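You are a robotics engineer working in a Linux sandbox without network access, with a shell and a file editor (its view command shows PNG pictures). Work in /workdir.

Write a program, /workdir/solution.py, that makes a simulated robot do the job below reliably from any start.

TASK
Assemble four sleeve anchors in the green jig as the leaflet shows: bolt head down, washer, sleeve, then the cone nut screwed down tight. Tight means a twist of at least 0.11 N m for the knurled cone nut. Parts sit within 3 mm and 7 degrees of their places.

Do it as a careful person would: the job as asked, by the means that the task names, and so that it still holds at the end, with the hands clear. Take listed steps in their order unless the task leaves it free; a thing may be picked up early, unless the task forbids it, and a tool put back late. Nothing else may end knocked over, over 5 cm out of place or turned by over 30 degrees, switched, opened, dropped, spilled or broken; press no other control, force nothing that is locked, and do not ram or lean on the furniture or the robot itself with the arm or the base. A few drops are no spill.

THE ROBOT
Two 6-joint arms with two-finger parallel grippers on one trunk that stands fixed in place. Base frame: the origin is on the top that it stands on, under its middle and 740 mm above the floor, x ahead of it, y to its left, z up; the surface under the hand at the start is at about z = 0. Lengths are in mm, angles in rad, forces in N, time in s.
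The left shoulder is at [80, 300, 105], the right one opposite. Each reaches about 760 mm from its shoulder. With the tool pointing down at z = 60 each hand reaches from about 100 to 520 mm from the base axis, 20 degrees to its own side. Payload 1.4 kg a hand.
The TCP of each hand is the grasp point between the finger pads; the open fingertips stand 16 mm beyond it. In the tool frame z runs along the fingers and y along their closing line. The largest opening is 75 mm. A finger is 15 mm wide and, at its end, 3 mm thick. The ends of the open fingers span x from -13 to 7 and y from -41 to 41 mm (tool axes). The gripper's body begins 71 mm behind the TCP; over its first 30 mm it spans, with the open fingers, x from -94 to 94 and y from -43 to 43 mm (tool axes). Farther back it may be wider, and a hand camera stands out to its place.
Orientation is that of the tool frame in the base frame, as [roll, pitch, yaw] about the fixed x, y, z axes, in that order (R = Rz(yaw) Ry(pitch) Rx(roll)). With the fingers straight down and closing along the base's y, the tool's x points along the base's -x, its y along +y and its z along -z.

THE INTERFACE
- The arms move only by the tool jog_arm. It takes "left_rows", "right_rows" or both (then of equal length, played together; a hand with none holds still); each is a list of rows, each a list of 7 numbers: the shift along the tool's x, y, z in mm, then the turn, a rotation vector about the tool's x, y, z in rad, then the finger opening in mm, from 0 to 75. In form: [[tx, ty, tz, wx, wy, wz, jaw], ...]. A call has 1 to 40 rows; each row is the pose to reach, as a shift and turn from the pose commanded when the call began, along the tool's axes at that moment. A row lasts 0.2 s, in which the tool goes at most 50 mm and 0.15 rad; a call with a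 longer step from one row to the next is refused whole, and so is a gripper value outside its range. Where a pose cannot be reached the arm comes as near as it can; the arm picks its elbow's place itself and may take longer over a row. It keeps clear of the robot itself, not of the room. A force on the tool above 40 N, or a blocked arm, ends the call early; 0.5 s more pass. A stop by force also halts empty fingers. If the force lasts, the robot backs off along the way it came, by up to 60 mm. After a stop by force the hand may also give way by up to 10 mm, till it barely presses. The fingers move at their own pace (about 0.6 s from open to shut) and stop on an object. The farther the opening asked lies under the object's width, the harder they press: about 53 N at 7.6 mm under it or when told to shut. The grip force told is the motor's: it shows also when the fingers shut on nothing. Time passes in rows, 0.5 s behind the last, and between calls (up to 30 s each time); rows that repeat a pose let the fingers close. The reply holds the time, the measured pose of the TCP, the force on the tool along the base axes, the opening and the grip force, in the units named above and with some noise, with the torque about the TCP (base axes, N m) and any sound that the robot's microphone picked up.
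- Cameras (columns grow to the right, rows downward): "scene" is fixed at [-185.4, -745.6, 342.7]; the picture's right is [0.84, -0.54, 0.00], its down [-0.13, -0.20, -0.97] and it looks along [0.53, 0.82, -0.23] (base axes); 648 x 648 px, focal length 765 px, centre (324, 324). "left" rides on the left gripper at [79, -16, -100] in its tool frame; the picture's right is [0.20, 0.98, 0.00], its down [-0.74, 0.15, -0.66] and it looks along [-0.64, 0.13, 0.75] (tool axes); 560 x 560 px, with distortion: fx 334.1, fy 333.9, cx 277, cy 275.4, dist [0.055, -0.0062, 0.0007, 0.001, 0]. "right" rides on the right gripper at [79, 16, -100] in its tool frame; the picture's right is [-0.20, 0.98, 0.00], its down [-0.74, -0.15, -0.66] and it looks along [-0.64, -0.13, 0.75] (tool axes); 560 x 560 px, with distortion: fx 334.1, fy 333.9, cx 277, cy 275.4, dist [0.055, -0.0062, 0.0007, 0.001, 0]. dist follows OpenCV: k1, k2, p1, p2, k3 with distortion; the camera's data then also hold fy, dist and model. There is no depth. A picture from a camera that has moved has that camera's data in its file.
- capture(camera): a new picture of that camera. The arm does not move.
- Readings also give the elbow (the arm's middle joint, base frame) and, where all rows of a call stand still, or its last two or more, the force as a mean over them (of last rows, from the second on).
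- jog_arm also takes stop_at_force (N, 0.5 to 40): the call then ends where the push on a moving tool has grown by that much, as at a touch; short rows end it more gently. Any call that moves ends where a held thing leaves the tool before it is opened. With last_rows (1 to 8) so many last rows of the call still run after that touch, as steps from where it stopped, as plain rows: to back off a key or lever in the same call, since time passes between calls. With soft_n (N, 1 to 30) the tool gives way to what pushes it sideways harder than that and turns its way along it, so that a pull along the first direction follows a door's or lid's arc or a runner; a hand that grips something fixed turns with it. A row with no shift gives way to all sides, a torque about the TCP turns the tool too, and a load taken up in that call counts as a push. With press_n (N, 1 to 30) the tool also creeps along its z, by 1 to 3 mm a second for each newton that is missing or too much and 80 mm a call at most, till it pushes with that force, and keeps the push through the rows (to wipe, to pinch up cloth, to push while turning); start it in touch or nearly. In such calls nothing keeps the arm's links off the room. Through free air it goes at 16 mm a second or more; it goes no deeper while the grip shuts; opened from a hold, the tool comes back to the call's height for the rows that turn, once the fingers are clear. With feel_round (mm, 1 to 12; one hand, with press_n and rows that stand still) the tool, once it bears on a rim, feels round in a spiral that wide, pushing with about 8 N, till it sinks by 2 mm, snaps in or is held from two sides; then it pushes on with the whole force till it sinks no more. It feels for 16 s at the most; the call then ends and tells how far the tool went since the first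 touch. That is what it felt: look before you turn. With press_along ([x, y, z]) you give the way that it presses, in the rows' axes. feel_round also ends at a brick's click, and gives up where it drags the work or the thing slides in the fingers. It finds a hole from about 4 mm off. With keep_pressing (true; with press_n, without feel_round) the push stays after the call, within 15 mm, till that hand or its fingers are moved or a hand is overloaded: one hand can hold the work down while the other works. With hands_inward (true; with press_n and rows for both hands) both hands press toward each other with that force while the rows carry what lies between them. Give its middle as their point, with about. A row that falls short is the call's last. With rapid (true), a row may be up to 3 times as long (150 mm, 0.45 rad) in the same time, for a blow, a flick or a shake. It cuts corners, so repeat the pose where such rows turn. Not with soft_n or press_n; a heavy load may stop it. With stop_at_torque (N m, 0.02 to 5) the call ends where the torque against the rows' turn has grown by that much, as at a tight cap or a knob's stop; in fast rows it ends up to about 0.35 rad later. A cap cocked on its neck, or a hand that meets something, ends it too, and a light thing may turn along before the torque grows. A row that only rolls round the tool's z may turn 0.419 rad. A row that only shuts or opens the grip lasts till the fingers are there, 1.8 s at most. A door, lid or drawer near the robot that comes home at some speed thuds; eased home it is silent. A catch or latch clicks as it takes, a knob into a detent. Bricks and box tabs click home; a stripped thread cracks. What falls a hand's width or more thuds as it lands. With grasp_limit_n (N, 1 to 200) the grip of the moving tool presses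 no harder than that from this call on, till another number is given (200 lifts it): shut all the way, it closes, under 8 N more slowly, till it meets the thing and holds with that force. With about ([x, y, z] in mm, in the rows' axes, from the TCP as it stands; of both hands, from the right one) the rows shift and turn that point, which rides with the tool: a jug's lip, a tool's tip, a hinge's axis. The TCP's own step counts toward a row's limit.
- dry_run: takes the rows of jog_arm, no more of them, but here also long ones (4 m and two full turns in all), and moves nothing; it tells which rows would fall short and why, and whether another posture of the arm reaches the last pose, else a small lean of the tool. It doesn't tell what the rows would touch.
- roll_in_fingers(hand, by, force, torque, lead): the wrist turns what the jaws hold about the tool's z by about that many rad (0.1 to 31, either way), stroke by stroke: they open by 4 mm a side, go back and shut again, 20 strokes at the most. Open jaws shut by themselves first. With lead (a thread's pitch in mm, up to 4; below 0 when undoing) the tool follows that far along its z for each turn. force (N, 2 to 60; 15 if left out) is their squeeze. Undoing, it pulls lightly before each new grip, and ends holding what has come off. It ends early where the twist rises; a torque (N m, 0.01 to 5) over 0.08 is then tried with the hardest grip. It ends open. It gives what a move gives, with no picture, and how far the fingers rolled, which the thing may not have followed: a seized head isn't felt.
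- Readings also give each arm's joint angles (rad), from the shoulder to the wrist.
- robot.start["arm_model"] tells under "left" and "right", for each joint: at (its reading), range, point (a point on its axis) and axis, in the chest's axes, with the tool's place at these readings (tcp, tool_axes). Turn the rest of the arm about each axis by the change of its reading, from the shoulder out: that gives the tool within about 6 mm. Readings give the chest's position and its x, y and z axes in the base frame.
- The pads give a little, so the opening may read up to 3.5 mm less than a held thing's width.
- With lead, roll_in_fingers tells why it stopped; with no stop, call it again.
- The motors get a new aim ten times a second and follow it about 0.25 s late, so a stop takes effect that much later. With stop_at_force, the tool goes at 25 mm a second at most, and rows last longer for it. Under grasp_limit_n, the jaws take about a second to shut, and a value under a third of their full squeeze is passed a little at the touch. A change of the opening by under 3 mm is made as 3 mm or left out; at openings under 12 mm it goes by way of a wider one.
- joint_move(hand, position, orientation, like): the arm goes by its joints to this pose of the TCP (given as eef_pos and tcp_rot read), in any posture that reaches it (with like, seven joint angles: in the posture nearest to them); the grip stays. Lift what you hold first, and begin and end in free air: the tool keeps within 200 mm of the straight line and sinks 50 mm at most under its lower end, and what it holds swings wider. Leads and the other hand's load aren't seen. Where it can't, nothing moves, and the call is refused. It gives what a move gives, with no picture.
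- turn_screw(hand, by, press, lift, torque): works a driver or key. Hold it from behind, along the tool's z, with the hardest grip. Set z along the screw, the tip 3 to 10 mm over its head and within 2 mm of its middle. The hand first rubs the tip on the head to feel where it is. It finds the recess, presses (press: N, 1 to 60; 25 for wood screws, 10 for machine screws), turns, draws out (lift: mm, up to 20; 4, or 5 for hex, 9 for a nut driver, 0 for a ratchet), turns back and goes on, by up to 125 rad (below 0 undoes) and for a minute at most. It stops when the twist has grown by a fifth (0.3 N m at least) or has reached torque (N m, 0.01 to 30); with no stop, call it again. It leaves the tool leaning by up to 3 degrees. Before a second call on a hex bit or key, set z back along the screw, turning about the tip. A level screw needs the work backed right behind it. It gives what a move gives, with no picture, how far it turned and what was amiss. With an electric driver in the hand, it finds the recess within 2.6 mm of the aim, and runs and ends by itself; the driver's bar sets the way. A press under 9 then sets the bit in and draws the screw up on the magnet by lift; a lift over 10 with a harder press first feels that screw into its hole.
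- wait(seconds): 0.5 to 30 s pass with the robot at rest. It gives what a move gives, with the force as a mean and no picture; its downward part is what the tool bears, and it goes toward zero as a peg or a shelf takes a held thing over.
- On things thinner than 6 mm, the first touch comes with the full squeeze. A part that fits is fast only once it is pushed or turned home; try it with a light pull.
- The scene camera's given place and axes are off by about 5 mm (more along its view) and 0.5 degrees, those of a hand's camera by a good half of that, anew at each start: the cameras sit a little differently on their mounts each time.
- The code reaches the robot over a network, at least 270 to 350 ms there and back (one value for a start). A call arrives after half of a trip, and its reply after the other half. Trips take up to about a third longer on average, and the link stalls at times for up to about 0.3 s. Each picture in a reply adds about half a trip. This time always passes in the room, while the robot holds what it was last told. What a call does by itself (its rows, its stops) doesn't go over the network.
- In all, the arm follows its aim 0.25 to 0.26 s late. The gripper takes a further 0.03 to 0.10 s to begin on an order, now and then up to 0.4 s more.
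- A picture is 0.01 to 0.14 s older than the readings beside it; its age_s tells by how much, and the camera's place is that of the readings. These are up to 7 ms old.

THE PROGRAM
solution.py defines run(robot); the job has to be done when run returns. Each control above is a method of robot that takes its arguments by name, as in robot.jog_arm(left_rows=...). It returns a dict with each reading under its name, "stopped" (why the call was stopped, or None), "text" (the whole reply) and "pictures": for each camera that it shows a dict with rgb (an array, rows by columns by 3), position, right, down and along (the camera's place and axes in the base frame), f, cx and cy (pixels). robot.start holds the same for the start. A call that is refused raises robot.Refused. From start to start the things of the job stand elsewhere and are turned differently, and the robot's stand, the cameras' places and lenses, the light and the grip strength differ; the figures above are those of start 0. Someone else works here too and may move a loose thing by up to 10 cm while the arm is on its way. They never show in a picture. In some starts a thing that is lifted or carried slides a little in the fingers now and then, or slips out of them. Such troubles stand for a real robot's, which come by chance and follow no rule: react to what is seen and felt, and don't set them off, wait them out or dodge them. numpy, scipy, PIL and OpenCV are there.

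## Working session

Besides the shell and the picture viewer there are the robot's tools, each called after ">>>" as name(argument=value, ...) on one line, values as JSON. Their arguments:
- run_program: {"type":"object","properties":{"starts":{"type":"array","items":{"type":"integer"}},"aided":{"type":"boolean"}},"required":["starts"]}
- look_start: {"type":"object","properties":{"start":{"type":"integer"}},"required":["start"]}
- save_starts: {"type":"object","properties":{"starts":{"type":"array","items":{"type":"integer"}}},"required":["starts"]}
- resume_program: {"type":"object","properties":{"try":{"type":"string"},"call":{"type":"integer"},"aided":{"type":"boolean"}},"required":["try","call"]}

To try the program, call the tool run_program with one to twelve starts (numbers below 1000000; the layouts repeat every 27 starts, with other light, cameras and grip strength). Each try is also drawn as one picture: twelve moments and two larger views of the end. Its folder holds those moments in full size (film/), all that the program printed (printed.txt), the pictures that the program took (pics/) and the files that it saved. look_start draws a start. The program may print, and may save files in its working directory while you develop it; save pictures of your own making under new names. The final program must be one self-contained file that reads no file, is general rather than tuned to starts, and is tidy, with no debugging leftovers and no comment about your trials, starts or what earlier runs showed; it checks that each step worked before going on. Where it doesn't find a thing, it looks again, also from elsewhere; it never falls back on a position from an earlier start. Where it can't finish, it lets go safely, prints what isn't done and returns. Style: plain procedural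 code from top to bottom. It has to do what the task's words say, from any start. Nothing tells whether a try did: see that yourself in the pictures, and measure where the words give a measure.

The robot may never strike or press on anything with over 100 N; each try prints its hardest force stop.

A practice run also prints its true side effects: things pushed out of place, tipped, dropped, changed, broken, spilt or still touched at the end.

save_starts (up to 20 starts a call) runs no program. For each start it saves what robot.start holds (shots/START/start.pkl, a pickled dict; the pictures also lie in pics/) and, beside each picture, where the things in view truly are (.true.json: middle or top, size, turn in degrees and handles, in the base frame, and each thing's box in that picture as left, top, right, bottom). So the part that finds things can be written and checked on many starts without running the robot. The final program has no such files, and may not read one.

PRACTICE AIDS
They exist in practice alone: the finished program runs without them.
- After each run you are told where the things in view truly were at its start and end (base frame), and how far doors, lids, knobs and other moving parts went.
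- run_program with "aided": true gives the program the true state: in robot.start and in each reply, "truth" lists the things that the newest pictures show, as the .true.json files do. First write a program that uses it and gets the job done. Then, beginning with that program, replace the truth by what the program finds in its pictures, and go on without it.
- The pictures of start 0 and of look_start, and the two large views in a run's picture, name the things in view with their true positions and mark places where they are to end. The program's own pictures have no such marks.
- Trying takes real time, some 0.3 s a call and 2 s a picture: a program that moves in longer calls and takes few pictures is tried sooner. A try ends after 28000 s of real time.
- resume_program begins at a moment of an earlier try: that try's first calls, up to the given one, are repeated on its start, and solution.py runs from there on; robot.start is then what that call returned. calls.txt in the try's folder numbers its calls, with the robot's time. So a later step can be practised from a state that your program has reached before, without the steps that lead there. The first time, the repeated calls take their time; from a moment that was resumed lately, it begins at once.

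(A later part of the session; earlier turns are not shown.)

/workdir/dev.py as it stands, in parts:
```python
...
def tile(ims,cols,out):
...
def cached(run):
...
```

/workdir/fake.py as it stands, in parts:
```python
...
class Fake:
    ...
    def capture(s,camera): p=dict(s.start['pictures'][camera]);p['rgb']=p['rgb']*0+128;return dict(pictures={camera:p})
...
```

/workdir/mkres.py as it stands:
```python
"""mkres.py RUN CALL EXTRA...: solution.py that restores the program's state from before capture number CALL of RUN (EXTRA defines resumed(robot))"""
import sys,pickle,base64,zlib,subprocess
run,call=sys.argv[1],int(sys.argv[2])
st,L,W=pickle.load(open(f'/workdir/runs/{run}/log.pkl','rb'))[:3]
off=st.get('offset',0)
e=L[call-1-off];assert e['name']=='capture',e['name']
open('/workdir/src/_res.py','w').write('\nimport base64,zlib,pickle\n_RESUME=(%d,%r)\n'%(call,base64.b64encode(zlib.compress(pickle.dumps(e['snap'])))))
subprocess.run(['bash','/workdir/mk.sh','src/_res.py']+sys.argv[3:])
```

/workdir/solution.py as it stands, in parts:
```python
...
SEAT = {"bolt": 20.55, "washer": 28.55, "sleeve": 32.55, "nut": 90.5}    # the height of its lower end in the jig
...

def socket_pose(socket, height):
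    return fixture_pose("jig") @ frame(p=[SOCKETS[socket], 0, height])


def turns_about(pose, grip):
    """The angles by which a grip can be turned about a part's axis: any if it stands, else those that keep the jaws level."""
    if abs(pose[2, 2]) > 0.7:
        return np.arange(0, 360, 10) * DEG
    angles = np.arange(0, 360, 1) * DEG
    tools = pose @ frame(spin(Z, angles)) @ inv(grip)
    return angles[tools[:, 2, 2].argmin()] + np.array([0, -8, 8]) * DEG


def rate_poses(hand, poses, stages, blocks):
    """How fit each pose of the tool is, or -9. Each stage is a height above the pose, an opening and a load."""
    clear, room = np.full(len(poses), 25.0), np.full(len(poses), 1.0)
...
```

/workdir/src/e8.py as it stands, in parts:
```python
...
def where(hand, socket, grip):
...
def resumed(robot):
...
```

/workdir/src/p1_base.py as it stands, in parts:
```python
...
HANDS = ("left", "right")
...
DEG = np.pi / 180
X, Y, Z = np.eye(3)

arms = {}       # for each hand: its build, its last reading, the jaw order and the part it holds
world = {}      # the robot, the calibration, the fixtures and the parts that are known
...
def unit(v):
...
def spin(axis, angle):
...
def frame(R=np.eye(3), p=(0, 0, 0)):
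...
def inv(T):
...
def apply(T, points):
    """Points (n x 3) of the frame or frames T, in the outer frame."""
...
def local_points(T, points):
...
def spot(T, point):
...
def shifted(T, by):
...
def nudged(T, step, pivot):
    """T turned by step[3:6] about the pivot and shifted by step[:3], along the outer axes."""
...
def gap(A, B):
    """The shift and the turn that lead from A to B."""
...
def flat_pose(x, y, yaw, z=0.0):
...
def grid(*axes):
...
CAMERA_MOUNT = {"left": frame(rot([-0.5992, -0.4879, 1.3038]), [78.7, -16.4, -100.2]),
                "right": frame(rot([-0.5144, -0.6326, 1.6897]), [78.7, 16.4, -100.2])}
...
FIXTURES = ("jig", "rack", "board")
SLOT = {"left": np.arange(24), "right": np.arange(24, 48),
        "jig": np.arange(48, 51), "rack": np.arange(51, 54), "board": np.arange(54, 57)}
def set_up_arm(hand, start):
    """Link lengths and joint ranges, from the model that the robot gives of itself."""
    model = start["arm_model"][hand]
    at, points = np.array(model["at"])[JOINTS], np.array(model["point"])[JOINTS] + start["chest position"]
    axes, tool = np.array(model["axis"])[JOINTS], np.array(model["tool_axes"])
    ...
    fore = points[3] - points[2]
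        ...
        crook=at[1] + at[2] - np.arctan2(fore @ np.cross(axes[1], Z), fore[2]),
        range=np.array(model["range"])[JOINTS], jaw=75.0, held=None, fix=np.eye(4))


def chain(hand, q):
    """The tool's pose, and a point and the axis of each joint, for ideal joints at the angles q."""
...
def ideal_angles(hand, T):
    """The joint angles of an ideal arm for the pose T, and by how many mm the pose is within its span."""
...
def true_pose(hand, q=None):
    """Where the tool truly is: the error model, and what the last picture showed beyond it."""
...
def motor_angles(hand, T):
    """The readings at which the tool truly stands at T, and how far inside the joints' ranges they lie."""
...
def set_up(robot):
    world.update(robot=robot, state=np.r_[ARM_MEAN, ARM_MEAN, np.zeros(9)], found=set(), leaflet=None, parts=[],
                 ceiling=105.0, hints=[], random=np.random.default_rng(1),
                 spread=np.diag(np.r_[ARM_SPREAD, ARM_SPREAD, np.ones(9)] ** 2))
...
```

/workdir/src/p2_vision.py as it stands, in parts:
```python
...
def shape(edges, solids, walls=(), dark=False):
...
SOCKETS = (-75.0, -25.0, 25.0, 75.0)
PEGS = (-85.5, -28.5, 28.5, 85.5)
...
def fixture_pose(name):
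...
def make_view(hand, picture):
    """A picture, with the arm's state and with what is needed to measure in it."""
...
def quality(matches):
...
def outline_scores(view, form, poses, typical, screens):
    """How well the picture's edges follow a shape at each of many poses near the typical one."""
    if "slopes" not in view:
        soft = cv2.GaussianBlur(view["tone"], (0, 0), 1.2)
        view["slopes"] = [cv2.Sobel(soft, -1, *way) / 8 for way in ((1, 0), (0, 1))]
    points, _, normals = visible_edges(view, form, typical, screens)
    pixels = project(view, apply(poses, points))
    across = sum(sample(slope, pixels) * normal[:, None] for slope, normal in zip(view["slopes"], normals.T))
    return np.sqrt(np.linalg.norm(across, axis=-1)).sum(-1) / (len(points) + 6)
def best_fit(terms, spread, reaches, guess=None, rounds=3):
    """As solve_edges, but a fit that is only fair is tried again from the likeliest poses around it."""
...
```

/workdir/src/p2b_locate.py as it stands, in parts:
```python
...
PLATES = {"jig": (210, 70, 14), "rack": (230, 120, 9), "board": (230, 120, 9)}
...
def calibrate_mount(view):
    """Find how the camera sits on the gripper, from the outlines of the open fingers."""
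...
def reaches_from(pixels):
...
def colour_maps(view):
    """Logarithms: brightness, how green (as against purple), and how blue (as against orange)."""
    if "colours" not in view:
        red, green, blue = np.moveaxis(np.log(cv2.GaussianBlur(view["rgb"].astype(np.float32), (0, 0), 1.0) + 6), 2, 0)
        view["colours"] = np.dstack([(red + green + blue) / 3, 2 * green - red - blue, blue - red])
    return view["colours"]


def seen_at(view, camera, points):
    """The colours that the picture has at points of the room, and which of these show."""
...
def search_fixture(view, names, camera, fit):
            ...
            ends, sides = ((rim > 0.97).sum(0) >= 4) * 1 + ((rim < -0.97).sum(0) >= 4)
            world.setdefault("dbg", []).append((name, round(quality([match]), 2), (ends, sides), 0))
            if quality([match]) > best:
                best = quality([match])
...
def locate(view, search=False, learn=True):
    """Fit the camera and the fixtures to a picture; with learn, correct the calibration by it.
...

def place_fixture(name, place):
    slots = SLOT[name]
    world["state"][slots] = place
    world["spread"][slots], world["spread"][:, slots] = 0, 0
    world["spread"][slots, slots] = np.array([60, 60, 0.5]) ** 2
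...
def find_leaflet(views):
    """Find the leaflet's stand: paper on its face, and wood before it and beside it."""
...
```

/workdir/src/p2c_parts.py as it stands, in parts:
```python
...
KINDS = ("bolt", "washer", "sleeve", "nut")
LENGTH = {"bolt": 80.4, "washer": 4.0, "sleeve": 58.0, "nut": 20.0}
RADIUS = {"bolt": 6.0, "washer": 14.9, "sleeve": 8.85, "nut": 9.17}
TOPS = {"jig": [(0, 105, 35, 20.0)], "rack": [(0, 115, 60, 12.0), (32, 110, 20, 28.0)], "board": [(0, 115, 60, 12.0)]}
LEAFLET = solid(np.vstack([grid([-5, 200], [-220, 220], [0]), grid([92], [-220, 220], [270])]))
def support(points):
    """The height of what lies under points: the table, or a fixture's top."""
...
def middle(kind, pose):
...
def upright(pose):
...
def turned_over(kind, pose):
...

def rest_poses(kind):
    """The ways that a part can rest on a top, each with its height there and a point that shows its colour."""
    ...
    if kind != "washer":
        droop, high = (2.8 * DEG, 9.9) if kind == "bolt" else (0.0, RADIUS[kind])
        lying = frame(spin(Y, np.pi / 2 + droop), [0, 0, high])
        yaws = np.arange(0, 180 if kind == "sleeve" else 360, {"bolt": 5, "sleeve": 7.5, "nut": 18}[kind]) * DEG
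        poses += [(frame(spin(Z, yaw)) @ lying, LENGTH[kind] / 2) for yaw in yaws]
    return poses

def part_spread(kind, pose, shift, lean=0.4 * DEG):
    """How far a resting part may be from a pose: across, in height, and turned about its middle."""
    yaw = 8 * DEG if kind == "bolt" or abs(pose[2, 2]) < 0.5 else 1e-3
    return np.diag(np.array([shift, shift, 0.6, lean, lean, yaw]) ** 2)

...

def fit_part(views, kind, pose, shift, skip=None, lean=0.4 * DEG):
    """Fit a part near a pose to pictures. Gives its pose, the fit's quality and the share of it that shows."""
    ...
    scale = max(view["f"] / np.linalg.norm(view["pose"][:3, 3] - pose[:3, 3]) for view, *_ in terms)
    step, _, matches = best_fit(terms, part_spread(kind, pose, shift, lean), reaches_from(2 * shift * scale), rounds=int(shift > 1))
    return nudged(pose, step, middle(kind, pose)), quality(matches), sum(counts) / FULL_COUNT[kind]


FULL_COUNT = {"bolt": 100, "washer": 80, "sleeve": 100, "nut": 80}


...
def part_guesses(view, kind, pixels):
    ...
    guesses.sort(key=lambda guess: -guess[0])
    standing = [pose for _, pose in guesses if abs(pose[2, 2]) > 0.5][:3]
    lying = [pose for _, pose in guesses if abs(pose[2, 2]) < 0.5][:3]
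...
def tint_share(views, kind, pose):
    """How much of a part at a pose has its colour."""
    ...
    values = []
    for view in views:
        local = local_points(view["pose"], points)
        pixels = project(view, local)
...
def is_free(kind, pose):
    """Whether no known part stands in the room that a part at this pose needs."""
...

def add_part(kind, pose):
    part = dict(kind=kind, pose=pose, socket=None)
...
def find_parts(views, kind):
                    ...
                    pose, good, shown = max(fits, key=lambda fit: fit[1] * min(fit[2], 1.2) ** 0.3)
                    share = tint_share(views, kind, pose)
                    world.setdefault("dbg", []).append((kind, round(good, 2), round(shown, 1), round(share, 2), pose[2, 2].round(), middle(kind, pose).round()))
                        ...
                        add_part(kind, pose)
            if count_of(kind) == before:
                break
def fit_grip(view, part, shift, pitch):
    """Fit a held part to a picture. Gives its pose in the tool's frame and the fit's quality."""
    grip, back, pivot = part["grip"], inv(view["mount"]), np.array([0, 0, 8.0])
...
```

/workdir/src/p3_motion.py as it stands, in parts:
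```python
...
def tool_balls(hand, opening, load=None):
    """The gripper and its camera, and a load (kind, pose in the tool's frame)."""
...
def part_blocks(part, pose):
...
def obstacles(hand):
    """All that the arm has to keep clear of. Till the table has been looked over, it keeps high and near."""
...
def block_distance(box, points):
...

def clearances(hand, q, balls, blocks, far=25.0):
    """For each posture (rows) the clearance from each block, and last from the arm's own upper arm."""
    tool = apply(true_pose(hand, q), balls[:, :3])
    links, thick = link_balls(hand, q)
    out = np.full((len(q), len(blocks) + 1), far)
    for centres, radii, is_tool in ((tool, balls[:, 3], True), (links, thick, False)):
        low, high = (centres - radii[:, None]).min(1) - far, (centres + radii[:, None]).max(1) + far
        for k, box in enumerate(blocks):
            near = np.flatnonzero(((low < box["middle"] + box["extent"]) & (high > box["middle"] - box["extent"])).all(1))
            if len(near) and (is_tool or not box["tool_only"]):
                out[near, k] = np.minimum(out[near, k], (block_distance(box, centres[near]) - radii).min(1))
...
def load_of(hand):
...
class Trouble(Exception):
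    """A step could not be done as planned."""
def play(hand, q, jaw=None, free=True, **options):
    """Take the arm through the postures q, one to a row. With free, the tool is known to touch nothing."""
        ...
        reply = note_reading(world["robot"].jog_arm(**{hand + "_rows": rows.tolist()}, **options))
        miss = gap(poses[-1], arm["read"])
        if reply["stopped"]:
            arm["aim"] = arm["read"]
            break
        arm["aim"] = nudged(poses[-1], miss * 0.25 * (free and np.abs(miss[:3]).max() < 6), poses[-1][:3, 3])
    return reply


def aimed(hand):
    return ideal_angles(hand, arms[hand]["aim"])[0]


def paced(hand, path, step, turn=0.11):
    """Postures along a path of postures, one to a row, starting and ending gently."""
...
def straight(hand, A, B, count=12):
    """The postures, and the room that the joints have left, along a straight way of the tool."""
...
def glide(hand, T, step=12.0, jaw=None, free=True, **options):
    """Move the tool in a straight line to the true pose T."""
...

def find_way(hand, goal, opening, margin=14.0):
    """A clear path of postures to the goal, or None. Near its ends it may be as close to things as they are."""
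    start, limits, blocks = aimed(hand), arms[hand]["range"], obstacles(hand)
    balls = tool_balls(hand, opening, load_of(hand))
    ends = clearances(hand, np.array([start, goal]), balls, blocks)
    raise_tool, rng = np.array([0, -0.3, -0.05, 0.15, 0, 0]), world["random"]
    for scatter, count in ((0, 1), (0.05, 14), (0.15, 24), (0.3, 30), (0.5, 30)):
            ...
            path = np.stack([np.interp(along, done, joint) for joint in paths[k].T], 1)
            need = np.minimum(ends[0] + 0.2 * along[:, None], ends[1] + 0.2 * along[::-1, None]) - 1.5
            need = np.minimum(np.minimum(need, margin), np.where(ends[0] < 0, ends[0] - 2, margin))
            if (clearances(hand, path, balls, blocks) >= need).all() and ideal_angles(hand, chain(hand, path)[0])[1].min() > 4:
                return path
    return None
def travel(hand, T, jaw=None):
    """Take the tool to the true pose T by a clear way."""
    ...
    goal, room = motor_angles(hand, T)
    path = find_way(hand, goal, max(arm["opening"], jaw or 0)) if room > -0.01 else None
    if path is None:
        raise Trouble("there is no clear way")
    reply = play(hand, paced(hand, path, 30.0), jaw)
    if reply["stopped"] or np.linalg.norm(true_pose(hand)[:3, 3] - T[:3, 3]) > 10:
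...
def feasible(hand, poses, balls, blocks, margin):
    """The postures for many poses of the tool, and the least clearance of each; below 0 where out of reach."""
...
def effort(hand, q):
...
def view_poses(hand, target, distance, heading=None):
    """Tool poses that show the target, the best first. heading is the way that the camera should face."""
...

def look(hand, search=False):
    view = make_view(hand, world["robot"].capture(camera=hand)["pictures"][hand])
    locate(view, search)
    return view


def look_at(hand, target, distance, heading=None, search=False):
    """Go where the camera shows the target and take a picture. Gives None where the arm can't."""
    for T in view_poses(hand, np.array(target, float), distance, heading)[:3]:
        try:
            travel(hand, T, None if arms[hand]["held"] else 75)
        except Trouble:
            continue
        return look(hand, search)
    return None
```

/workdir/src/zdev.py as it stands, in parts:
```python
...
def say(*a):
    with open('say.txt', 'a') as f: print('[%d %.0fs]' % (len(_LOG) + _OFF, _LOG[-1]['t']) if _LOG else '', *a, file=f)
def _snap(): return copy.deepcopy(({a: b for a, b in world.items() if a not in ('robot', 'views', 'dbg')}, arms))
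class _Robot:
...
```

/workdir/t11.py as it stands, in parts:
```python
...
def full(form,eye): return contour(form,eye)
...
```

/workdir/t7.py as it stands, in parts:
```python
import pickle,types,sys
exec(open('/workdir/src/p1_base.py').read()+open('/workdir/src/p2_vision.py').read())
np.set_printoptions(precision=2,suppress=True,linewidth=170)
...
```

```bash
cd /workdir
mkdir -p old; cp src/p4_plan.py src/p5_handle.py old/
cat > src/p4_plan.py <<'E'


# ---------------------------------------------------------------- choosing grips and poses
# A grip is a part's pose in the tool's frame. Ratings run from about 0.5 to 2; what can't be done has NEVER.

BITE = {"bolt": 66.0, "washer": 2.0, "sleeve": 45.0, "nut": 13.0}       # where on its axis a part is held
ENTRY = {"bolt": RIM, "washer": BOLT_TIP, "sleeve": BOLT_TIP, "nut": BOLT_TIP}
LET_GO = {"bolt": SEAT["bolt"] + 1, "washer": SEAT["washer"] + 14, "sleeve": SEAT["sleeve"] + 1.5, "nut": BOLT_TIP - 3}
HOVER, LIFT = 20.0, 38.0
NEVER = -9.0
ROUND = np.arange(0, 360, 10) * DEG
FIRST_TURN = 6                                                          # steps of ROUND that start a nut

STRAIGHT = (0, 8, -8, 16, -16, 24, -24)                                 # pitches of grips, in degrees
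REACHING = (32, 40, 48)
RAISING = (56, -55, 51, 61, -50, -60, 45, 68, -44, -68)
LAYING = (90, -90, 76, -76, 104, -104, 120, -120)
TOPPLING = (130, -130, 140, -140, 120, -120)


def grip_for(kind, pitch, depth):
    """With a pitch above 0, the tool has its camera's side down when the part is upright."""
    return frame(spin(Y, np.pi + pitch * DEG), [0, 0, depth]) @ frame(p=[0, 0, -BITE[kind]])


def grips_for(kind, pitches):
    """Grips at some pitches, each with a malus, the likeliest first."""
    depths = (10.0, 12.5, 15.2) if kind == "washer" else (7.0, 10.5) if abs(pitches[0]) < 45 else (10.5, 12.0, 13.0)
    grips = [(grip_for(kind, pitch, depth), 0.012 * abs(abs(pitch) - abs(pitches[0])) + 0.06 * (depth - depths[0]))
             for pitch in pitches for depth in depths]
    return sorted(grips, key=lambda pair: pair[1])


def standing_grip(kind, grip):
    """The grip to reckon with when a part is stood down. A nut rights itself, so the tool need not lean all the way."""
    pitch = np.arctan2(-grip[0, 2], -grip[2, 2])
    short = np.clip(abs(pitch) - 36 * DEG, 0, 17 * DEG) * (kind == "nut")
    return nudged(grip, np.r_[0, 0, 0, 0, -np.sign(pitch) * short, 0], grip[:3, 3]) @ frame(p=-7.4 * np.sin(short) * Z)


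def jaw_for(kind, play=12.0):
    return 2 * RADIUS[kind] + play


def raised(T, by):
    return shifted(T, np.multiply.outer(by, Z))


def holding(pose, angles, grip):
    """The tool's poses that hold a part at a pose, turned about the part's axis."""
    return pose @ frame(spin(Z, angles)) @ inv(grip)


def turns_about(pose, grip):
    """The angles by which a grip may be turned about a part: any if it stands, else those that keep the jaws level."""
    if abs(pose[2, 2]) > 0.7:
        return ROUND
    angles = np.arange(0, 360, 1) * DEG
    return angles[holding(pose, angles, grip)[:, 2, 2].argmin()] + np.array([0, -8, 8]) * DEG


def rate_poses(hand, poses, stages, blocks):
    """Rate poses of the tool. Each stage is a height above the pose, an opening and a load."""
    flat = poses.reshape(-1, 4, 4)
    postures, rooms = zip(*[motor_angles(hand, raised(flat, rise)) for rise, _, _ in stages])
    room, table, things = np.min(rooms, 0), np.full(len(flat), 25.0), np.full(len(flat), 25.0)
    fit = room > 0.035
    for q, (_, opening, load) in zip(postures, stages):
        if fit.any():
            clear = clearances(hand, q[fit], tool_balls(hand, opening, load), blocks, 13.0)
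            table[fit], things[fit] = np.minimum(table[fit], clear[:, 0]), np.minimum(things[fit], clear[:, 1:].min(1))
            fit &= np.minimum(table, things) > 3.2
    rating = np.minimum(things, 12) / 8 + np.minimum(room, 0.16) * 3 - np.maximum(6 - table, 0) * 0.1
    return np.where(fit, rating, NEVER).reshape(poses.shape[:-2])


def blocks_but(hand, parts):
    """The obstacles without some parts, and without the other arm, which makes way."""
    return [box for box in obstacles(hand) if box["owner"] not in HANDS and not any(box["owner"] is part for part in parts)]


def rate_rests(hand, kind, poses, grip, jaw, blocks, every=1):
    """Rate taking up or setting down a part at poses that differ in place and yaw. Gives angles and ratings."""
    angles = turns_about(poses[0], grip)[::every]
    tools = holding(poses[:, None], angles, grip)
    stages = [(0, jaw, None), (12, jaw, None), (25, jaw, None), (LIFT, jaw, (kind, grip))]
    return angles, rate_poses(hand, tools, stages, blocks) - 0.03 * np.abs(tools[..., 2, 1]) / DEG


def rate_seats(hand, part, socket, grip):
    """Rate seating a part at each angle of ROUND. The camera has to see enough of the jig on the way down."""
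    kind = part["kind"]
    tools, jaw = holding(socket_pose(socket, LET_GO[kind]), ROUND, grip), jaw_for(kind, 9)
    top = ENTRY[kind] - LET_GO[kind] + HOVER
    stages = [(rise, jaw, None) for rise in np.linspace(0, max(top - HOVER, 25), 4)] + [(top, jaw, (kind, grip))]
    stack = list(stack_of(socket).values())
    rating = rate_poses(hand, tools, stages, blocks_but(hand, [part] + stack))
    if stack and rating.max() > 0:
        own = [box for below in stack for box in part_blocks(below, below["pose"])]
        rating[feasible(hand, tools, tool_balls(hand, jaw + 4), own, 0.0)[1] < 2] = NEVER
    marks = apply(fixture_pose("jig"), grid(np.linspace(-100, 100, 9), [-33, 0, 33], [22]))
    seen = apply(inv(raised(tools, top) @ CAMERA_MOUNT[hand]), marks)
    across, down = np.moveaxis(seen[..., :2] / np.maximum(seen[..., 2:], 1), -1, 0)
    share = ((np.abs(across) < 0.8) & (down > -0.8) & (down < 0)).mean(-1)
    rating = np.where(share > 0.3, rating - 1.5 * np.maximum(0.7 - share, 0), NEVER)
    return np.min([np.roll(rating, k) for k in range(FIRST_TURN + 1 if kind == "nut" else 1)], 0)


def ways_to_take(part, pitches):
    """The ways to take a part with grips at some pitches, the best first."""
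    kind, pose, ways = part["kind"], part["pose"], []
    poses = [pose, turned_over(kind, pose)] if kind == "sleeve" and not upright(pose) else [pose]
    for hand in HANDS:
        blocks = blocks_but(hand, [part])
        for grip, malus in grips_for(kind, pitches):
            for pose in poses:
                for jaw, tight in ((jaw_for(kind), 0.0), (jaw_for(kind, 7), 0.35)):
                    angles, (ratings,) = rate_rests(hand, kind, pose[None], grip, jaw, blocks)
                    if ratings.max() > -1:
                        ratings += world["random"].normal(size=len(angles)) * 0.08 * world["troubles"] - malus - tight
                        ways.append(dict(part=part, pose=pose, hand=hand, grip=grip, jaw=jaw, angles=angles, ratings=ratings))
                    if ratings.max() > 1.2 - malus:
                        break
    return sorted(ways, key=lambda way: -way["ratings"].max())


def chosen(way, ratings, rests=None):
    """A way at the best of its angles. rests are the places to set the part down at, if it is not to be seated."""
    k = (ratings + 0.2 * way["ratings"]).argmax()
    return dict(way, grip=way["grip"] @ frame(spin(Z, -way["angles"][k])), rating=ratings[k], rests=rests)


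def plan_seating(part, socket):
    """The best way to take a standing part straight into a socket, or None."""
    best = None
    for way in ways_to_take(part, STRAIGHT):
        if best is None or way["ratings"].max() > best["rating"]:
            seats = rate_seats(way["hand"], part, socket, way["grip"])
            seats = np.tile(seats.reshape(6, 6).max(0), 6) if part["kind"] == "bolt" else seats.max()
            plan = chosen(way, np.minimum(way["ratings"], seats + min(way["ratings"].max() - 1.9, 0) / 3))
            if plan["rating"] > (0.3 if best is None else best["rating"]):
                best = plan
    return best


def free_spots(part, socket):
    """Bare places on the table where a part can rest for a while, each with a malus."""
    points = np.pad(TABLE, ((0, 0), (0, 1)), constant_values=10.0)
    room = np.min([block_distance(box, points) for box in blocks_but("left", [part])[1:]], 0)
    origin = socket_pose(socket, 0) if part["pose"] is None else part["pose"]
    way = sum(np.linalg.norm(TABLE - pose[:2, 3], axis=1) for pose in (origin, socket_pose(socket, 0)))
    malus = 0.001 * (way - way.min()) + 0.012 * np.maximum(55 - room, 0) + 0.9 * ~world["bare"]
    spots = []
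    for k in np.argsort(malus):
        if room[k] > 24 and len(spots) < 60 and all(np.linalg.norm(TABLE[k] - TABLE[j]) > 25 for j in spots):
            spots.append(k)
    return TABLE[spots], malus[spots]


def rests_for(part, socket, standing):
    """Poses on the table for a part, each rated by how well it can go on from there: into the socket, or upright."""
    kind = part["kind"]
    spots, malus = free_spots(part, socket)
    if standing:
        poses = flat_pose(*spots.T, 0 * malus)
        grips = [grips_for(kind, STRAIGHT)[2 * (kind == "washer")][0] @ np.eye(4)]
        grips = [grip_for(kind, pitch, 15.2 if kind == "washer" else 7.0) for pitch in (0, 16)]
    else:
        yaws = np.tile(np.arange(0, 360, 30) * DEG, len(spots))
        poses = flat_pose(*np.repeat(spots, 12, 0).T, yaws) @ lying_pose(kind) @ frame(p=-LENGTH[kind] / 2 * Z * [0, 0, 1])
        poses, malus = raised(poses, lying_pose(kind)[2, 3] - poses[:, 2, 3]), np.repeat(malus, 12)
        grips = [grip_for(kind, pitch, 12.0) for pitch in RAISING[:2]]
    onward = np.full(len(poses), -1.0)
    for hand in HANDS:
        for grip in grips:
            limit = rate_seats(hand, part, socket, grip).max() if standing else 2.0
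            if limit > 0:
                ratings = rate_rests(hand, kind, poses, grip, jaw_for(kind), blocks_but(hand, [part]), 3)[1]
                onward = np.maximum(onward, np.minimum(ratings.max(1), limit))
    return dict(poses=poses, ratings=onward - malus, standing=standing)


def rate_puts(hand, part, grip, rests):
    """For each resting place the best pose of the tool to set a part down at, and its rating."""
    kind = part["kind"]
    grip = standing_grip(kind, grip) if rests["standing"] else grip
    angles, ratings = rate_rests(hand, kind, rests["poses"], grip, jaw_for(kind), blocks_but(hand, [part]), 2)
    best = ratings.max(1)
    return rests["poses"] @ frame(spin(Z, angles[ratings.argmax(1)])), np.where(best > 0, (best + rests["ratings"]) / 2, NEVER)


def plan_relay(part, socket, pitches, standing):
    """The best way to take a part and set it down where it is easier to go on from, or None."""
    ways, best, tried = ways_to_take(part, pitches), None, 0
    rests = rests_for(part, socket, standing) if ways else None
    for way in ways:
        if best is None or way["ratings"].max() > best["rating"] and tried < 6:
            put = rate_puts(way["hand"], part, way["grip"], rests)[1].max()
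            plan, tried = chosen(way, np.minimum(way["ratings"], put + min(way["ratings"].max() - 1.9, 0) / 3), rests), tried + 1
            if plan["rating"] > (-0.6 if best is None else best["rating"]):
                best = plan
    return best


def plan_move(part, socket):
    """The next move that brings a part nearer to a socket, or None."""
    if upright(part["pose"]):
        return plan_seating(part, socket) or plan_relay(part, socket, STRAIGHT + REACHING, True)
    if part["pose"][2, 2] < -0.7:
        return plan_relay(part, socket, TOPPLING, False)
    plan = plan_relay(part, socket, RAISING, True)
    if plan is None or plan["rating"] < 0.5 and not part.get("laid"):
        return plan_relay(part, socket, LAYING, False) or plan
    return plan


def plan_strokes(socket):
    """The hand that can turn farthest round a socket, and the angles at which its strokes begin and end."""
    grip, angles, strokes = grip_for("nut", 0, 7.0), np.arange(0, -720, -5) * DEG, []
    for hand in HANDS:
        tools = holding(socket_pose(socket, SEAT["nut"] - 1), angles, grip)
        stages = [(rise, jaw_for("nut"), None) for rise in (0, 12)]
        fit = rate_poses(hand, tools, stages, blocks_but(hand, stack_of(socket).values())) > 0.9
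        for first, end in np.flatnonzero(np.diff(np.r_[False, fit, False])).reshape(-1, 2):
            strokes.append((end - first, hand, angles[first], angles[end - 1]))
    if not strokes or max(strokes)[0] < 9:
        raise Trouble("no hand can turn the nut")
    return max(strokes)[1:]
E
python - <<'E'
s=open('/workdir/src/p4_plan.py').read()
s=s.replace('''        grips = [grips_for(kind, STRAIGHT)[2 * (kind == "washer")][0] @ np.eye(4)]
''','')
s=s.replace('''        poses = flat_pose(*np.repeat(spots, 12, 0).T, yaws) @ lying_pose(kind) @ frame(p=-LENGTH[kind] / 2 * Z * [0, 0, 1])
        poses, malus = raised(poses, lying_pose(kind)[2, 3] - poses[:, 2, 3]), np.repeat(malus, 12)
''','''        poses, malus = flat_pose(*np.repeat(spots, 12, 0).T, yaws) @ lying_pose(kind), np.repeat(malus, 12)
''')
open('/workdir/src/p4_plan.py','w').write(s)

s=open('/workdir/src/p2c_parts.py').read()
s=s.replace('''TOPS = {''','''SEAT = {"bolt": 20.55, "washer": 28.55, "sleeve": 32.55, "nut": 90.2}   # the height of its lower end in the jig
RIM, BOLT_TIP = 28.0, SEAT["bolt"] + LENGTH["bolt"]
TABLE = grid(np.arange(120, 391, 10.0), np.arange(-340, 341, 10.0))     # places where a part might be set down
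TOPS = {''')
s=s.replace('''def rest_poses(kind):''','''def socket_pose(socket, height):
    return fixture_pose("jig") @ frame(p=[SOCKETS[socket], 0, height])


def stack_of(socket):
    return {part["kind"]: part for part in world["parts"] if part["socket"] == socket}


def lying_pose(kind):
    """A part on its side, with its middle over the origin."""
    droop, high = (2.8 * DEG, 9.9) if kind == "bolt" else (0.0, RADIUS[kind])
    return frame(spin(Y, np.pi / 2 + droop), [-LENGTH[kind] / 2, 0, high])


def rest_poses(kind):''')
s=s.replace('''        droop, high = (2.8 * DEG, 9.9) if kind == "bolt" else (0.0, RADIUS[kind])
        lying = frame(spin(Y, np.pi / 2 + droop), [0, 0, high])
''','')
s=s.replace('''(frame(spin(Z, yaw)) @ lying, LENGTH[kind] / 2)''','''(frame(spin(Z, yaw)) @ lying_pose(kind), LENGTH[kind] / 2)''')
open('/workdir/src/p2c_parts.py','w').write(s)
E
cat t18.py; sed -n 1,60p t15.py
```

```text
exec(open('/workdir/dev.py').read().replace("'p4_handle'","'p4_plan'"))
def pitch(g): return round(np.degrees(np.arctan2(-g[0,2],-g[2,2])))
for run in sys.argv[1:]:
    V,T=cached('009_start'+run);find_leaflet(V[:12]);world['ceiling']=0
    for kind in KINDS:
        fx='rack' if kind in('bolt','washer') else 'board'
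        find_parts(sorted([v for v in V if fx in v['fixtures']],key=lambda v:np.linalg.norm(v['pose'][:2,3]-fixture_pose(fx)[:2,3]))[:5],kind)
    for kind in KINDS:
        out=[];t=time.time()
        for s in range(4):
            ps=[p for p in world['parts'] if p['kind']==kind and p['socket'] is None]
            if not ps: out.append('missing');continue
            ps.sort(key=lambda p:np.linalg.norm(p['pose'][:3,3]-fixture_pose('jig')[:3,3]));p=ps[0];o='' if upright(p['pose']) else 'L'
            for k in range(3):
                pl=plan_seating(p,p['pose'],s)
                if pl: o+='%s%d(%.1f)'%(pl['hand'][0],pitch(pl['grip']),pl['rating']);break
                pl=plan_relay(p,s)
                if not pl: o+='STUCK';break
                o+='%s%d(%.1f)%s>'%(pl['hand'][0],pitch(pl['grip']),pl['rating'],tuple(int(x) for x in pl['goal'][:2,3]));p['pose']=pl['goal']
            p.update(socket=s,pose=socket_pose(s,SEAT[kind]));out.append(o)
        print(run,kind,' '.join(out),'%.0fs'%(time.time()-t),flush=True)
exec(open('/workdir/dev.py').read())
NAME={'bolt':'hex bolt','washer':'broad washer','sleeve':'anchor sleeve','nut':'knurled cone nut'}
verbose='-v' in sys.argv
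for run in [a for a in sys.argv[1:] if a!='-v']:
    V,T=cached(run);t0=time.time();j=list(T['anchor jig'].values())[0];J=fixture_pose('jig')
    d=wrap(j['yaw']*DEG-world['state'][50],np.pi);M=flat_pose(*j['centre'][:2],d)@flat_pose(*-J[:2,3],0)
    for kind in KINDS:
        fx='rack' if kind in('bolt','washer') else 'board'
        vs=sorted([v for v in V if fx in v['fixtures']],key=lambda v:np.linalg.norm(v['pose'][:2,3]-fixture_pose(fx)[:2,3]))[:4]
        world['dbg']=[];find_parts(vs,kind);out=[]
        for p in world['parts']:
            if p['kind']==kind:
                m=spot(M,middle(kind,p['pose']));t=min(T[NAME[kind]].values(),key=lambda t:np.linalg.norm(t['centre']-m))
                ax=spin(Z,(t['yaw']-90)*DEG)[:,0] if t['tilt'] else Z;ang=np.degrees(np.arccos(np.clip(ax@M[:3,:3]@p['pose'][:3,2],-1,1)))
                out.append('%.0f/%.0f%s'%(np.linalg.norm(t['centre']-m),ang,'L' if t['tilt'] else ''))
        print(run,kind,out,'q',[float(x[2] if x[1]=='slot' else x[1]) for x in world['dbg']])
        if verbose:
            for x in world['dbg']: print('   ',*x)
    print('  time %.0f'%(time.time()-t0))
```

```bash
cd /workdir; python - <<'E'
s=open('src/p3_motion.py').read()
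old=s[s.index('        miss = gap(poses[-1], arm["read"])'):s.index('def aimed(hand)')]
new='''        miss = gap(poses[-1], arm["read"])
        astray = free and (np.abs(miss[:3]).max() > 7 or np.abs(miss[3:]).max() > 3 * DEG)
        if reply["stopped"] or "out of reach" in reply["text"] or astray:
            arm["aim"] = arm["read"]
            break
        arm["aim"] = nudged(poses[-1], miss * 0.25 * free, poses[-1][:3, 3])
    if arm["held"] is not None and arm["opening"] < 2 * RADIUS[arm["held"]["kind"]] - 6:
        raise Trouble("the %s has left the fingers" % arm["held"]["kind"])
    return reply


'''
s=s.replace(old,new)
s=s.replace('''def find_way(hand, goal, opening, margin=14.0):
    """A clear path of postures to the goal, or None. Near its ends it may be as close to things as they are."""
    start, limits, blocks = aimed(hand), arms[hand]["range"], obstacles(hand)
    balls = tool_balls(hand, opening, load_of(hand))
    ends = clearances(hand, np.array([start, goal]), balls, blocks)
''','''def find_way(hand, goal, opening, height):
    """A clear path of postures to the goal, or None. Near its ends it may be as close to things as they are."""
    start, limits, blocks = aimed(hand), arms[hand]["range"], obstacles(hand)
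    balls = tool_balls(hand, opening, load_of(hand))
    margin, taper = np.r_[max(height - world["ceiling"], 14), np.full(len(blocks), 14.0)], np.r_[0.3, np.full(len(blocks), 0.2)]
    ends = clearances(hand, np.array([start, goal]), balls, blocks, margin[0] + 2)
''')
s=s.replace('''            need = np.minimum(ends[0] + 0.2 * along[:, None], ends[1] + 0.2 * along[::-1, None]) - 1.5
            need = np.minimum(np.minimum(need, margin), np.where(ends[0] < 0, ends[0] - 2, margin))
            if (clearances(hand, path, balls, blocks) >= need).all() and ideal_angles(hand, chain(hand, path)[0])[1].min() > 4:
''','''            need = np.minimum(ends[0] + taper * along[:, None], ends[1] + taper * along[::-1, None]) - 1.5
            need = np.minimum(need, np.where(ends[0] < 0, ends[0] - 2, margin))
            clear = clearances(hand, path, balls, blocks, 15.0, margin[0] + 2)
            if (clear >= need).all() and ideal_angles(hand, chain(hand, path)[0])[1].min() > 4:
''')
s=s.replace("blocks, margin[0] + 2)\n    raise_tool","blocks, 15.0, margin[0] + 2)\n    raise_tool")
s=s.replace('''def clearances(hand, q, balls, blocks, far=25.0):
    """For each posture (rows) the clearance from each block, and last from the arm's own upper arm."""''','''def clearances(hand, q, balls, blocks, far=25.0, high=25.0):
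    """For each posture (rows) the clearance from each block, and last from the arm's own upper arm.

    They are counted up to far, and up to high for the first block, which as a rule is the table.
    """''')
s=s.replace('''    out = np.full((len(q), len(blocks) + 1), far)
    for centres, radii, is_tool in ((tool, balls[:, 3], True), (links, thick, False)):
        low, high = (centres - radii[:, None]).min(1) - far, (centres + radii[:, None]).max(1) + far
        for k, box in enumerate(blocks):
            near = np.flatnonzero(((low < box["middle"] + box["extent"]) & (high > box["middle"] - box["extent"])).all(1))
''','''    out = np.tile(np.r_[high, np.full(len(blocks), far)], (len(q), 1))
    for centres, radii, is_tool in ((tool, balls[:, 3], True), (links, thick, False)):
        least, most = (centres - radii[:, None]).min(1), (centres + radii[:, None]).max(1)
        for k, box in enumerate(blocks):
            extent = box["extent"] + (far if k else high)
            near = np.flatnonzero(((least < box["middle"] + extent) & (most > box["middle"] - extent)).all(1))
''')
s=s.replace('''    path = find_way(hand, goal, max(arm["opening"], jaw or 0)) if room > -0.01 else None
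    if path is None:
        raise Trouble("there is no clear way")
''','''    ways = (find_way(hand, goal, max(arm["opening"], jaw or 0), height) for height in (62.0, 14.0) if room > -0.01)
    path = next((way for way in ways if way is not None), None)
    if path is None:
        raise Trouble("there is no clear way")
''')
old=s[s.index('def look(hand, search=False)'):]
new='''def look(hand, search=False):
    """Take a picture with a hand's camera, and find the camera's place from it."""
    arm = arms[hand]
    view = make_view(hand, world["robot"].capture(camera=hand)["pictures"][hand])
    if not arm["mounted"] and arm["opening"] > 70:
        arm["mounted"] = calibrate_mount(view)
    loosen(0.04)
    locate(view, search)
    return view


def park(hand):
    """Have an arm stand high at its own side."""
    for swing in (-0.75, -0.5, -1.0):
        if not arms[hand]["parked"]:
            try:
                travel(hand, chain(hand, np.array([swing, -0.35, 1.25, 1.45, np.pi / 2, 0]))[0], None if arms[hand]["held"] else 75)
                arms[hand]["parked"] = True
            except Trouble:
                continue


def make_way(hand):
    park(HANDS[hand == "left"])
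    arms[hand]["parked"] = False


def look_at(target, distance, heading=None, hands=HANDS):
    """Go where a camera shows a place on the table, and search its picture. Gives the view in a list, if there is one."""
    target = np.r_[target[:2], 10.0]
    for hand in sorted(hands, key=lambda hand: np.linalg.norm(arms[hand]["foot"] - target) - 150 * bool(arms[hand]["held"])):
        make_way(hand)
        for T in view_poses(hand, target, distance, heading)[:3]:
            try:
                travel(hand, T, None if arms[hand]["held"] else 75)
            except Trouble:
                continue
            return [look(hand, True)]
    return []
'''
s=s.replace(old,new)
open('src/p3_motion.py','w').write(s)

s=open('src/p1_base.py').read()
s=s.replace('jaw=75.0, held=None, fix=np.eye(4))','jaw=75.0, held=None, fix=np.eye(4), mounted=False, parked=False)')
s=s.replace('ceiling=105.0, hints=[],','ceiling=TALLEST, hints=[], mistaken=[], troubles=0,')
s=s.replace('X, Y, Z = np.eye(3)\n','X, Y, Z = np.eye(3)\nTALLEST = 112.0   # nothing of the job stands higher\n')
open('src/p1_base.py','w').write(s)

s=open('src/p2b_locate.py').read()
s=s.replace('''            world.setdefault("dbg", []).append((name, round(quality([match]), 2), (ends, sides), 0))
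''','')
s=s.replace('''def place_fixture(name, place):
    slots = SLOT[name]
    world["state"][slots] = place
''','''def loosen(shift):
    """Allow for the fixtures having been nudged."""
    world["spread"][48:, 48:] += np.diag(np.tile([shift, shift, shift / 100], 3) ** 2)


def place_fixture(name, place):
    """Note where a fixture now stands. What was on it has gone along."""
    slots, before = SLOT[name], fixture_pose(name)
    world["state"][slots] = place
    for part in world["parts"]:
        if part["pose"] is not None and (np.abs(local_points(before, part["pose"][:3, 3])[:2]) * 2 < PLATES[name][:2]).all():
            part["pose"] = fixture_pose(name) @ inv(before) @ part["pose"]
''')
s=s.replace('''    if "colours" not in view:
        red, green, blue = np.moveaxis(np.log(cv2.GaussianBlur(view["rgb"].astype(np.float32), (0, 0), 1.0) + 6), 2, 0)
        view["colours"] = np.dstack([(red + green + blue) / 3, 2 * green - red - blue, blue - red])
    return view["colours"]
''','''    red, green, blue = np.moveaxis(np.log(cv2.GaussianBlur(view["rgb"].astype(np.float32), (0, 0), 1.0) + 6), 2, 0)
    return np.dstack([(red + green + blue) / 3, 2 * green - red - blue, blue - red])
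''')
open('src/p2b_locate.py','w').write(s)

s=open('src/p2_vision.py').read()
s=s.replace('''    if "slopes" not in view:
        soft = cv2.GaussianBlur(view["tone"], (0, 0), 1.2)
        view["slopes"] = [cv2.Sobel(soft, -1, *way) / 8 for way in ((1, 0), (0, 1))]
''','''    if world.get("slopes", [None])[0] is not view["tone"]:
        soft = cv2.GaussianBlur(view["tone"], (0, 0), 1.2)
        world["slopes"] = [view["tone"]] + [cv2.Sobel(soft, -1, *way) / 8 for way in ((1, 0), (0, 1))]
''')
s=s.replace('zip(view["slopes"], normals.T)','zip(world["slopes"][1:], normals.T)')
open('src/p2_vision.py','w').write(s)

s=open('src/zdev.py').read()
s=s.replace("('robot', 'views', 'dbg')","('robot', 'views', 'dbg', 'slopes')")
open('src/zdev.py','w').write(s)

s=open('src/p2c_parts.py').read()
s=s.replace('''def part_spread(kind, pose, shift, lean=0.4 * DEG):''','''def part_spread(kind, pose, shift, lean, rise):''')
s=s.replace('np.array([shift, shift, 0.6, lean, lean, yaw])','np.array([shift, shift, rise, lean, lean, yaw])')
s=s.replace('def fit_part(views, kind, pose, shift, skip=None, lean=0.4 * DEG):','def fit_part(views, kind, pose, shift, skip=None, lean=0.4 * DEG, rise=0.6):')
s=s.replace('''    step, _, matches = best_fit(terms, part_spread(kind, pose, shift, lean), reaches_from(2 * shift * scale), rounds=int(shift > 1))
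''','''    spread, doubt = part_spread(kind, pose, shift, lean, rise), max(shift, rise)
    step, _, matches = best_fit(terms, spread, reaches_from(2 * doubt * scale), rounds=int(doubt > 1))
''')
s=s.replace('''FULL_COUNT = {"bolt": 100, "washer": 80, "sleeve": 100, "nut": 80}
''','''def fit_either_way(views, kind, pose, shift, skip=None):
    """As fit_part, but a nut may also have its cone at the other end."""
    fit = fit_part(views, kind, pose, shift, skip)
    if kind == "nut" and fit[2] > 0.5:
        other = fit_part(views, kind, turned_over(kind, fit[0]), 1.5, skip)
        say("either", round(fit[1], 2), round(other[1], 2))
        return other if other[1] > fit[1] + 0.02 else fit
    return fit
''')
s=s.replace('''SEAT = {''','''FULL_COUNT = {"bolt": 100, "washer": 80, "sleeve": 100, "nut": 80}      # edge points that show of a whole part
SEAT = {''',1)
old=s[s.index('def add_part(kind, pose):'):s.index('    for view in views:\n        for _ in range(2):')]
new='''def add_part(kind, pose, socket=None):
    world["parts"].append(dict(kind=kind, pose=pose, socket=socket))


def forget(part):
    world["parts"] = [other for other in world["parts"] if other is not part]


def count_of(kind):
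    return sum(part["kind"] == kind for part in world["parts"])


def usual_places(kind):
    """Where a part of a kind is apt to be: in the rack, or next on a stack in the jig. Gives poses and sockets."""
    places = []
    if kind in ("bolt", "washer") and "rack" in world["found"]:
        y, z = (32.0, 12.0) if kind == "bolt" else (-32.0, 21.0)
        places += [(fixture_pose("rack") @ frame(p=[x, y, z]), None) for x in PEGS]
    for socket in range(4 * ("jig" in world["found"])):
        if len(stack_of(socket)) == KINDS.index(kind):
            heights = np.arange(SEAT[kind], BOLT_TIP, 3) if kind == "nut" else [SEAT[kind]]
            places += [(socket_pose(socket, height), socket) for height in heights]
    return places


def find_parts(views, kind):
    """Add the parts of a kind that the pictures show, till there are four."""
    fits = [(*fit_part(views, kind, pose, 0.7), socket) for pose, socket in usual_places(kind) if count_of(kind) < 4]
    for pose, good, shown, socket in sorted(fits, key=lambda fit: -fit[1]):
        say("usual", kind, round(good, 2), round(shown, 1), socket)
        if count_of(kind) < 4 and good > 0.52 and shown > 0.6 and (kind not in stack_of(socket) if socket is not None else is_free(kind, pose)):
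            add_part(kind, pose, socket)
'''
s=s.replace(old,new)
old=s[s.index('                    share = tint_share(views, kind, pose)'):s.index('            if count_of(kind) == before:')]
new='''                    pose, good, shown = fit_either_way(views, kind, pose, 1.0)
                    doubted = any(np.linalg.norm(middle(kind, pose) - place) < 6 for place in world["mistaken"])
                    say("guess", kind, round(good, 2), round(shown, 1), round(tint_share(views, kind, pose), 2), pose[2, 2].round(), middle(kind, pose).round())
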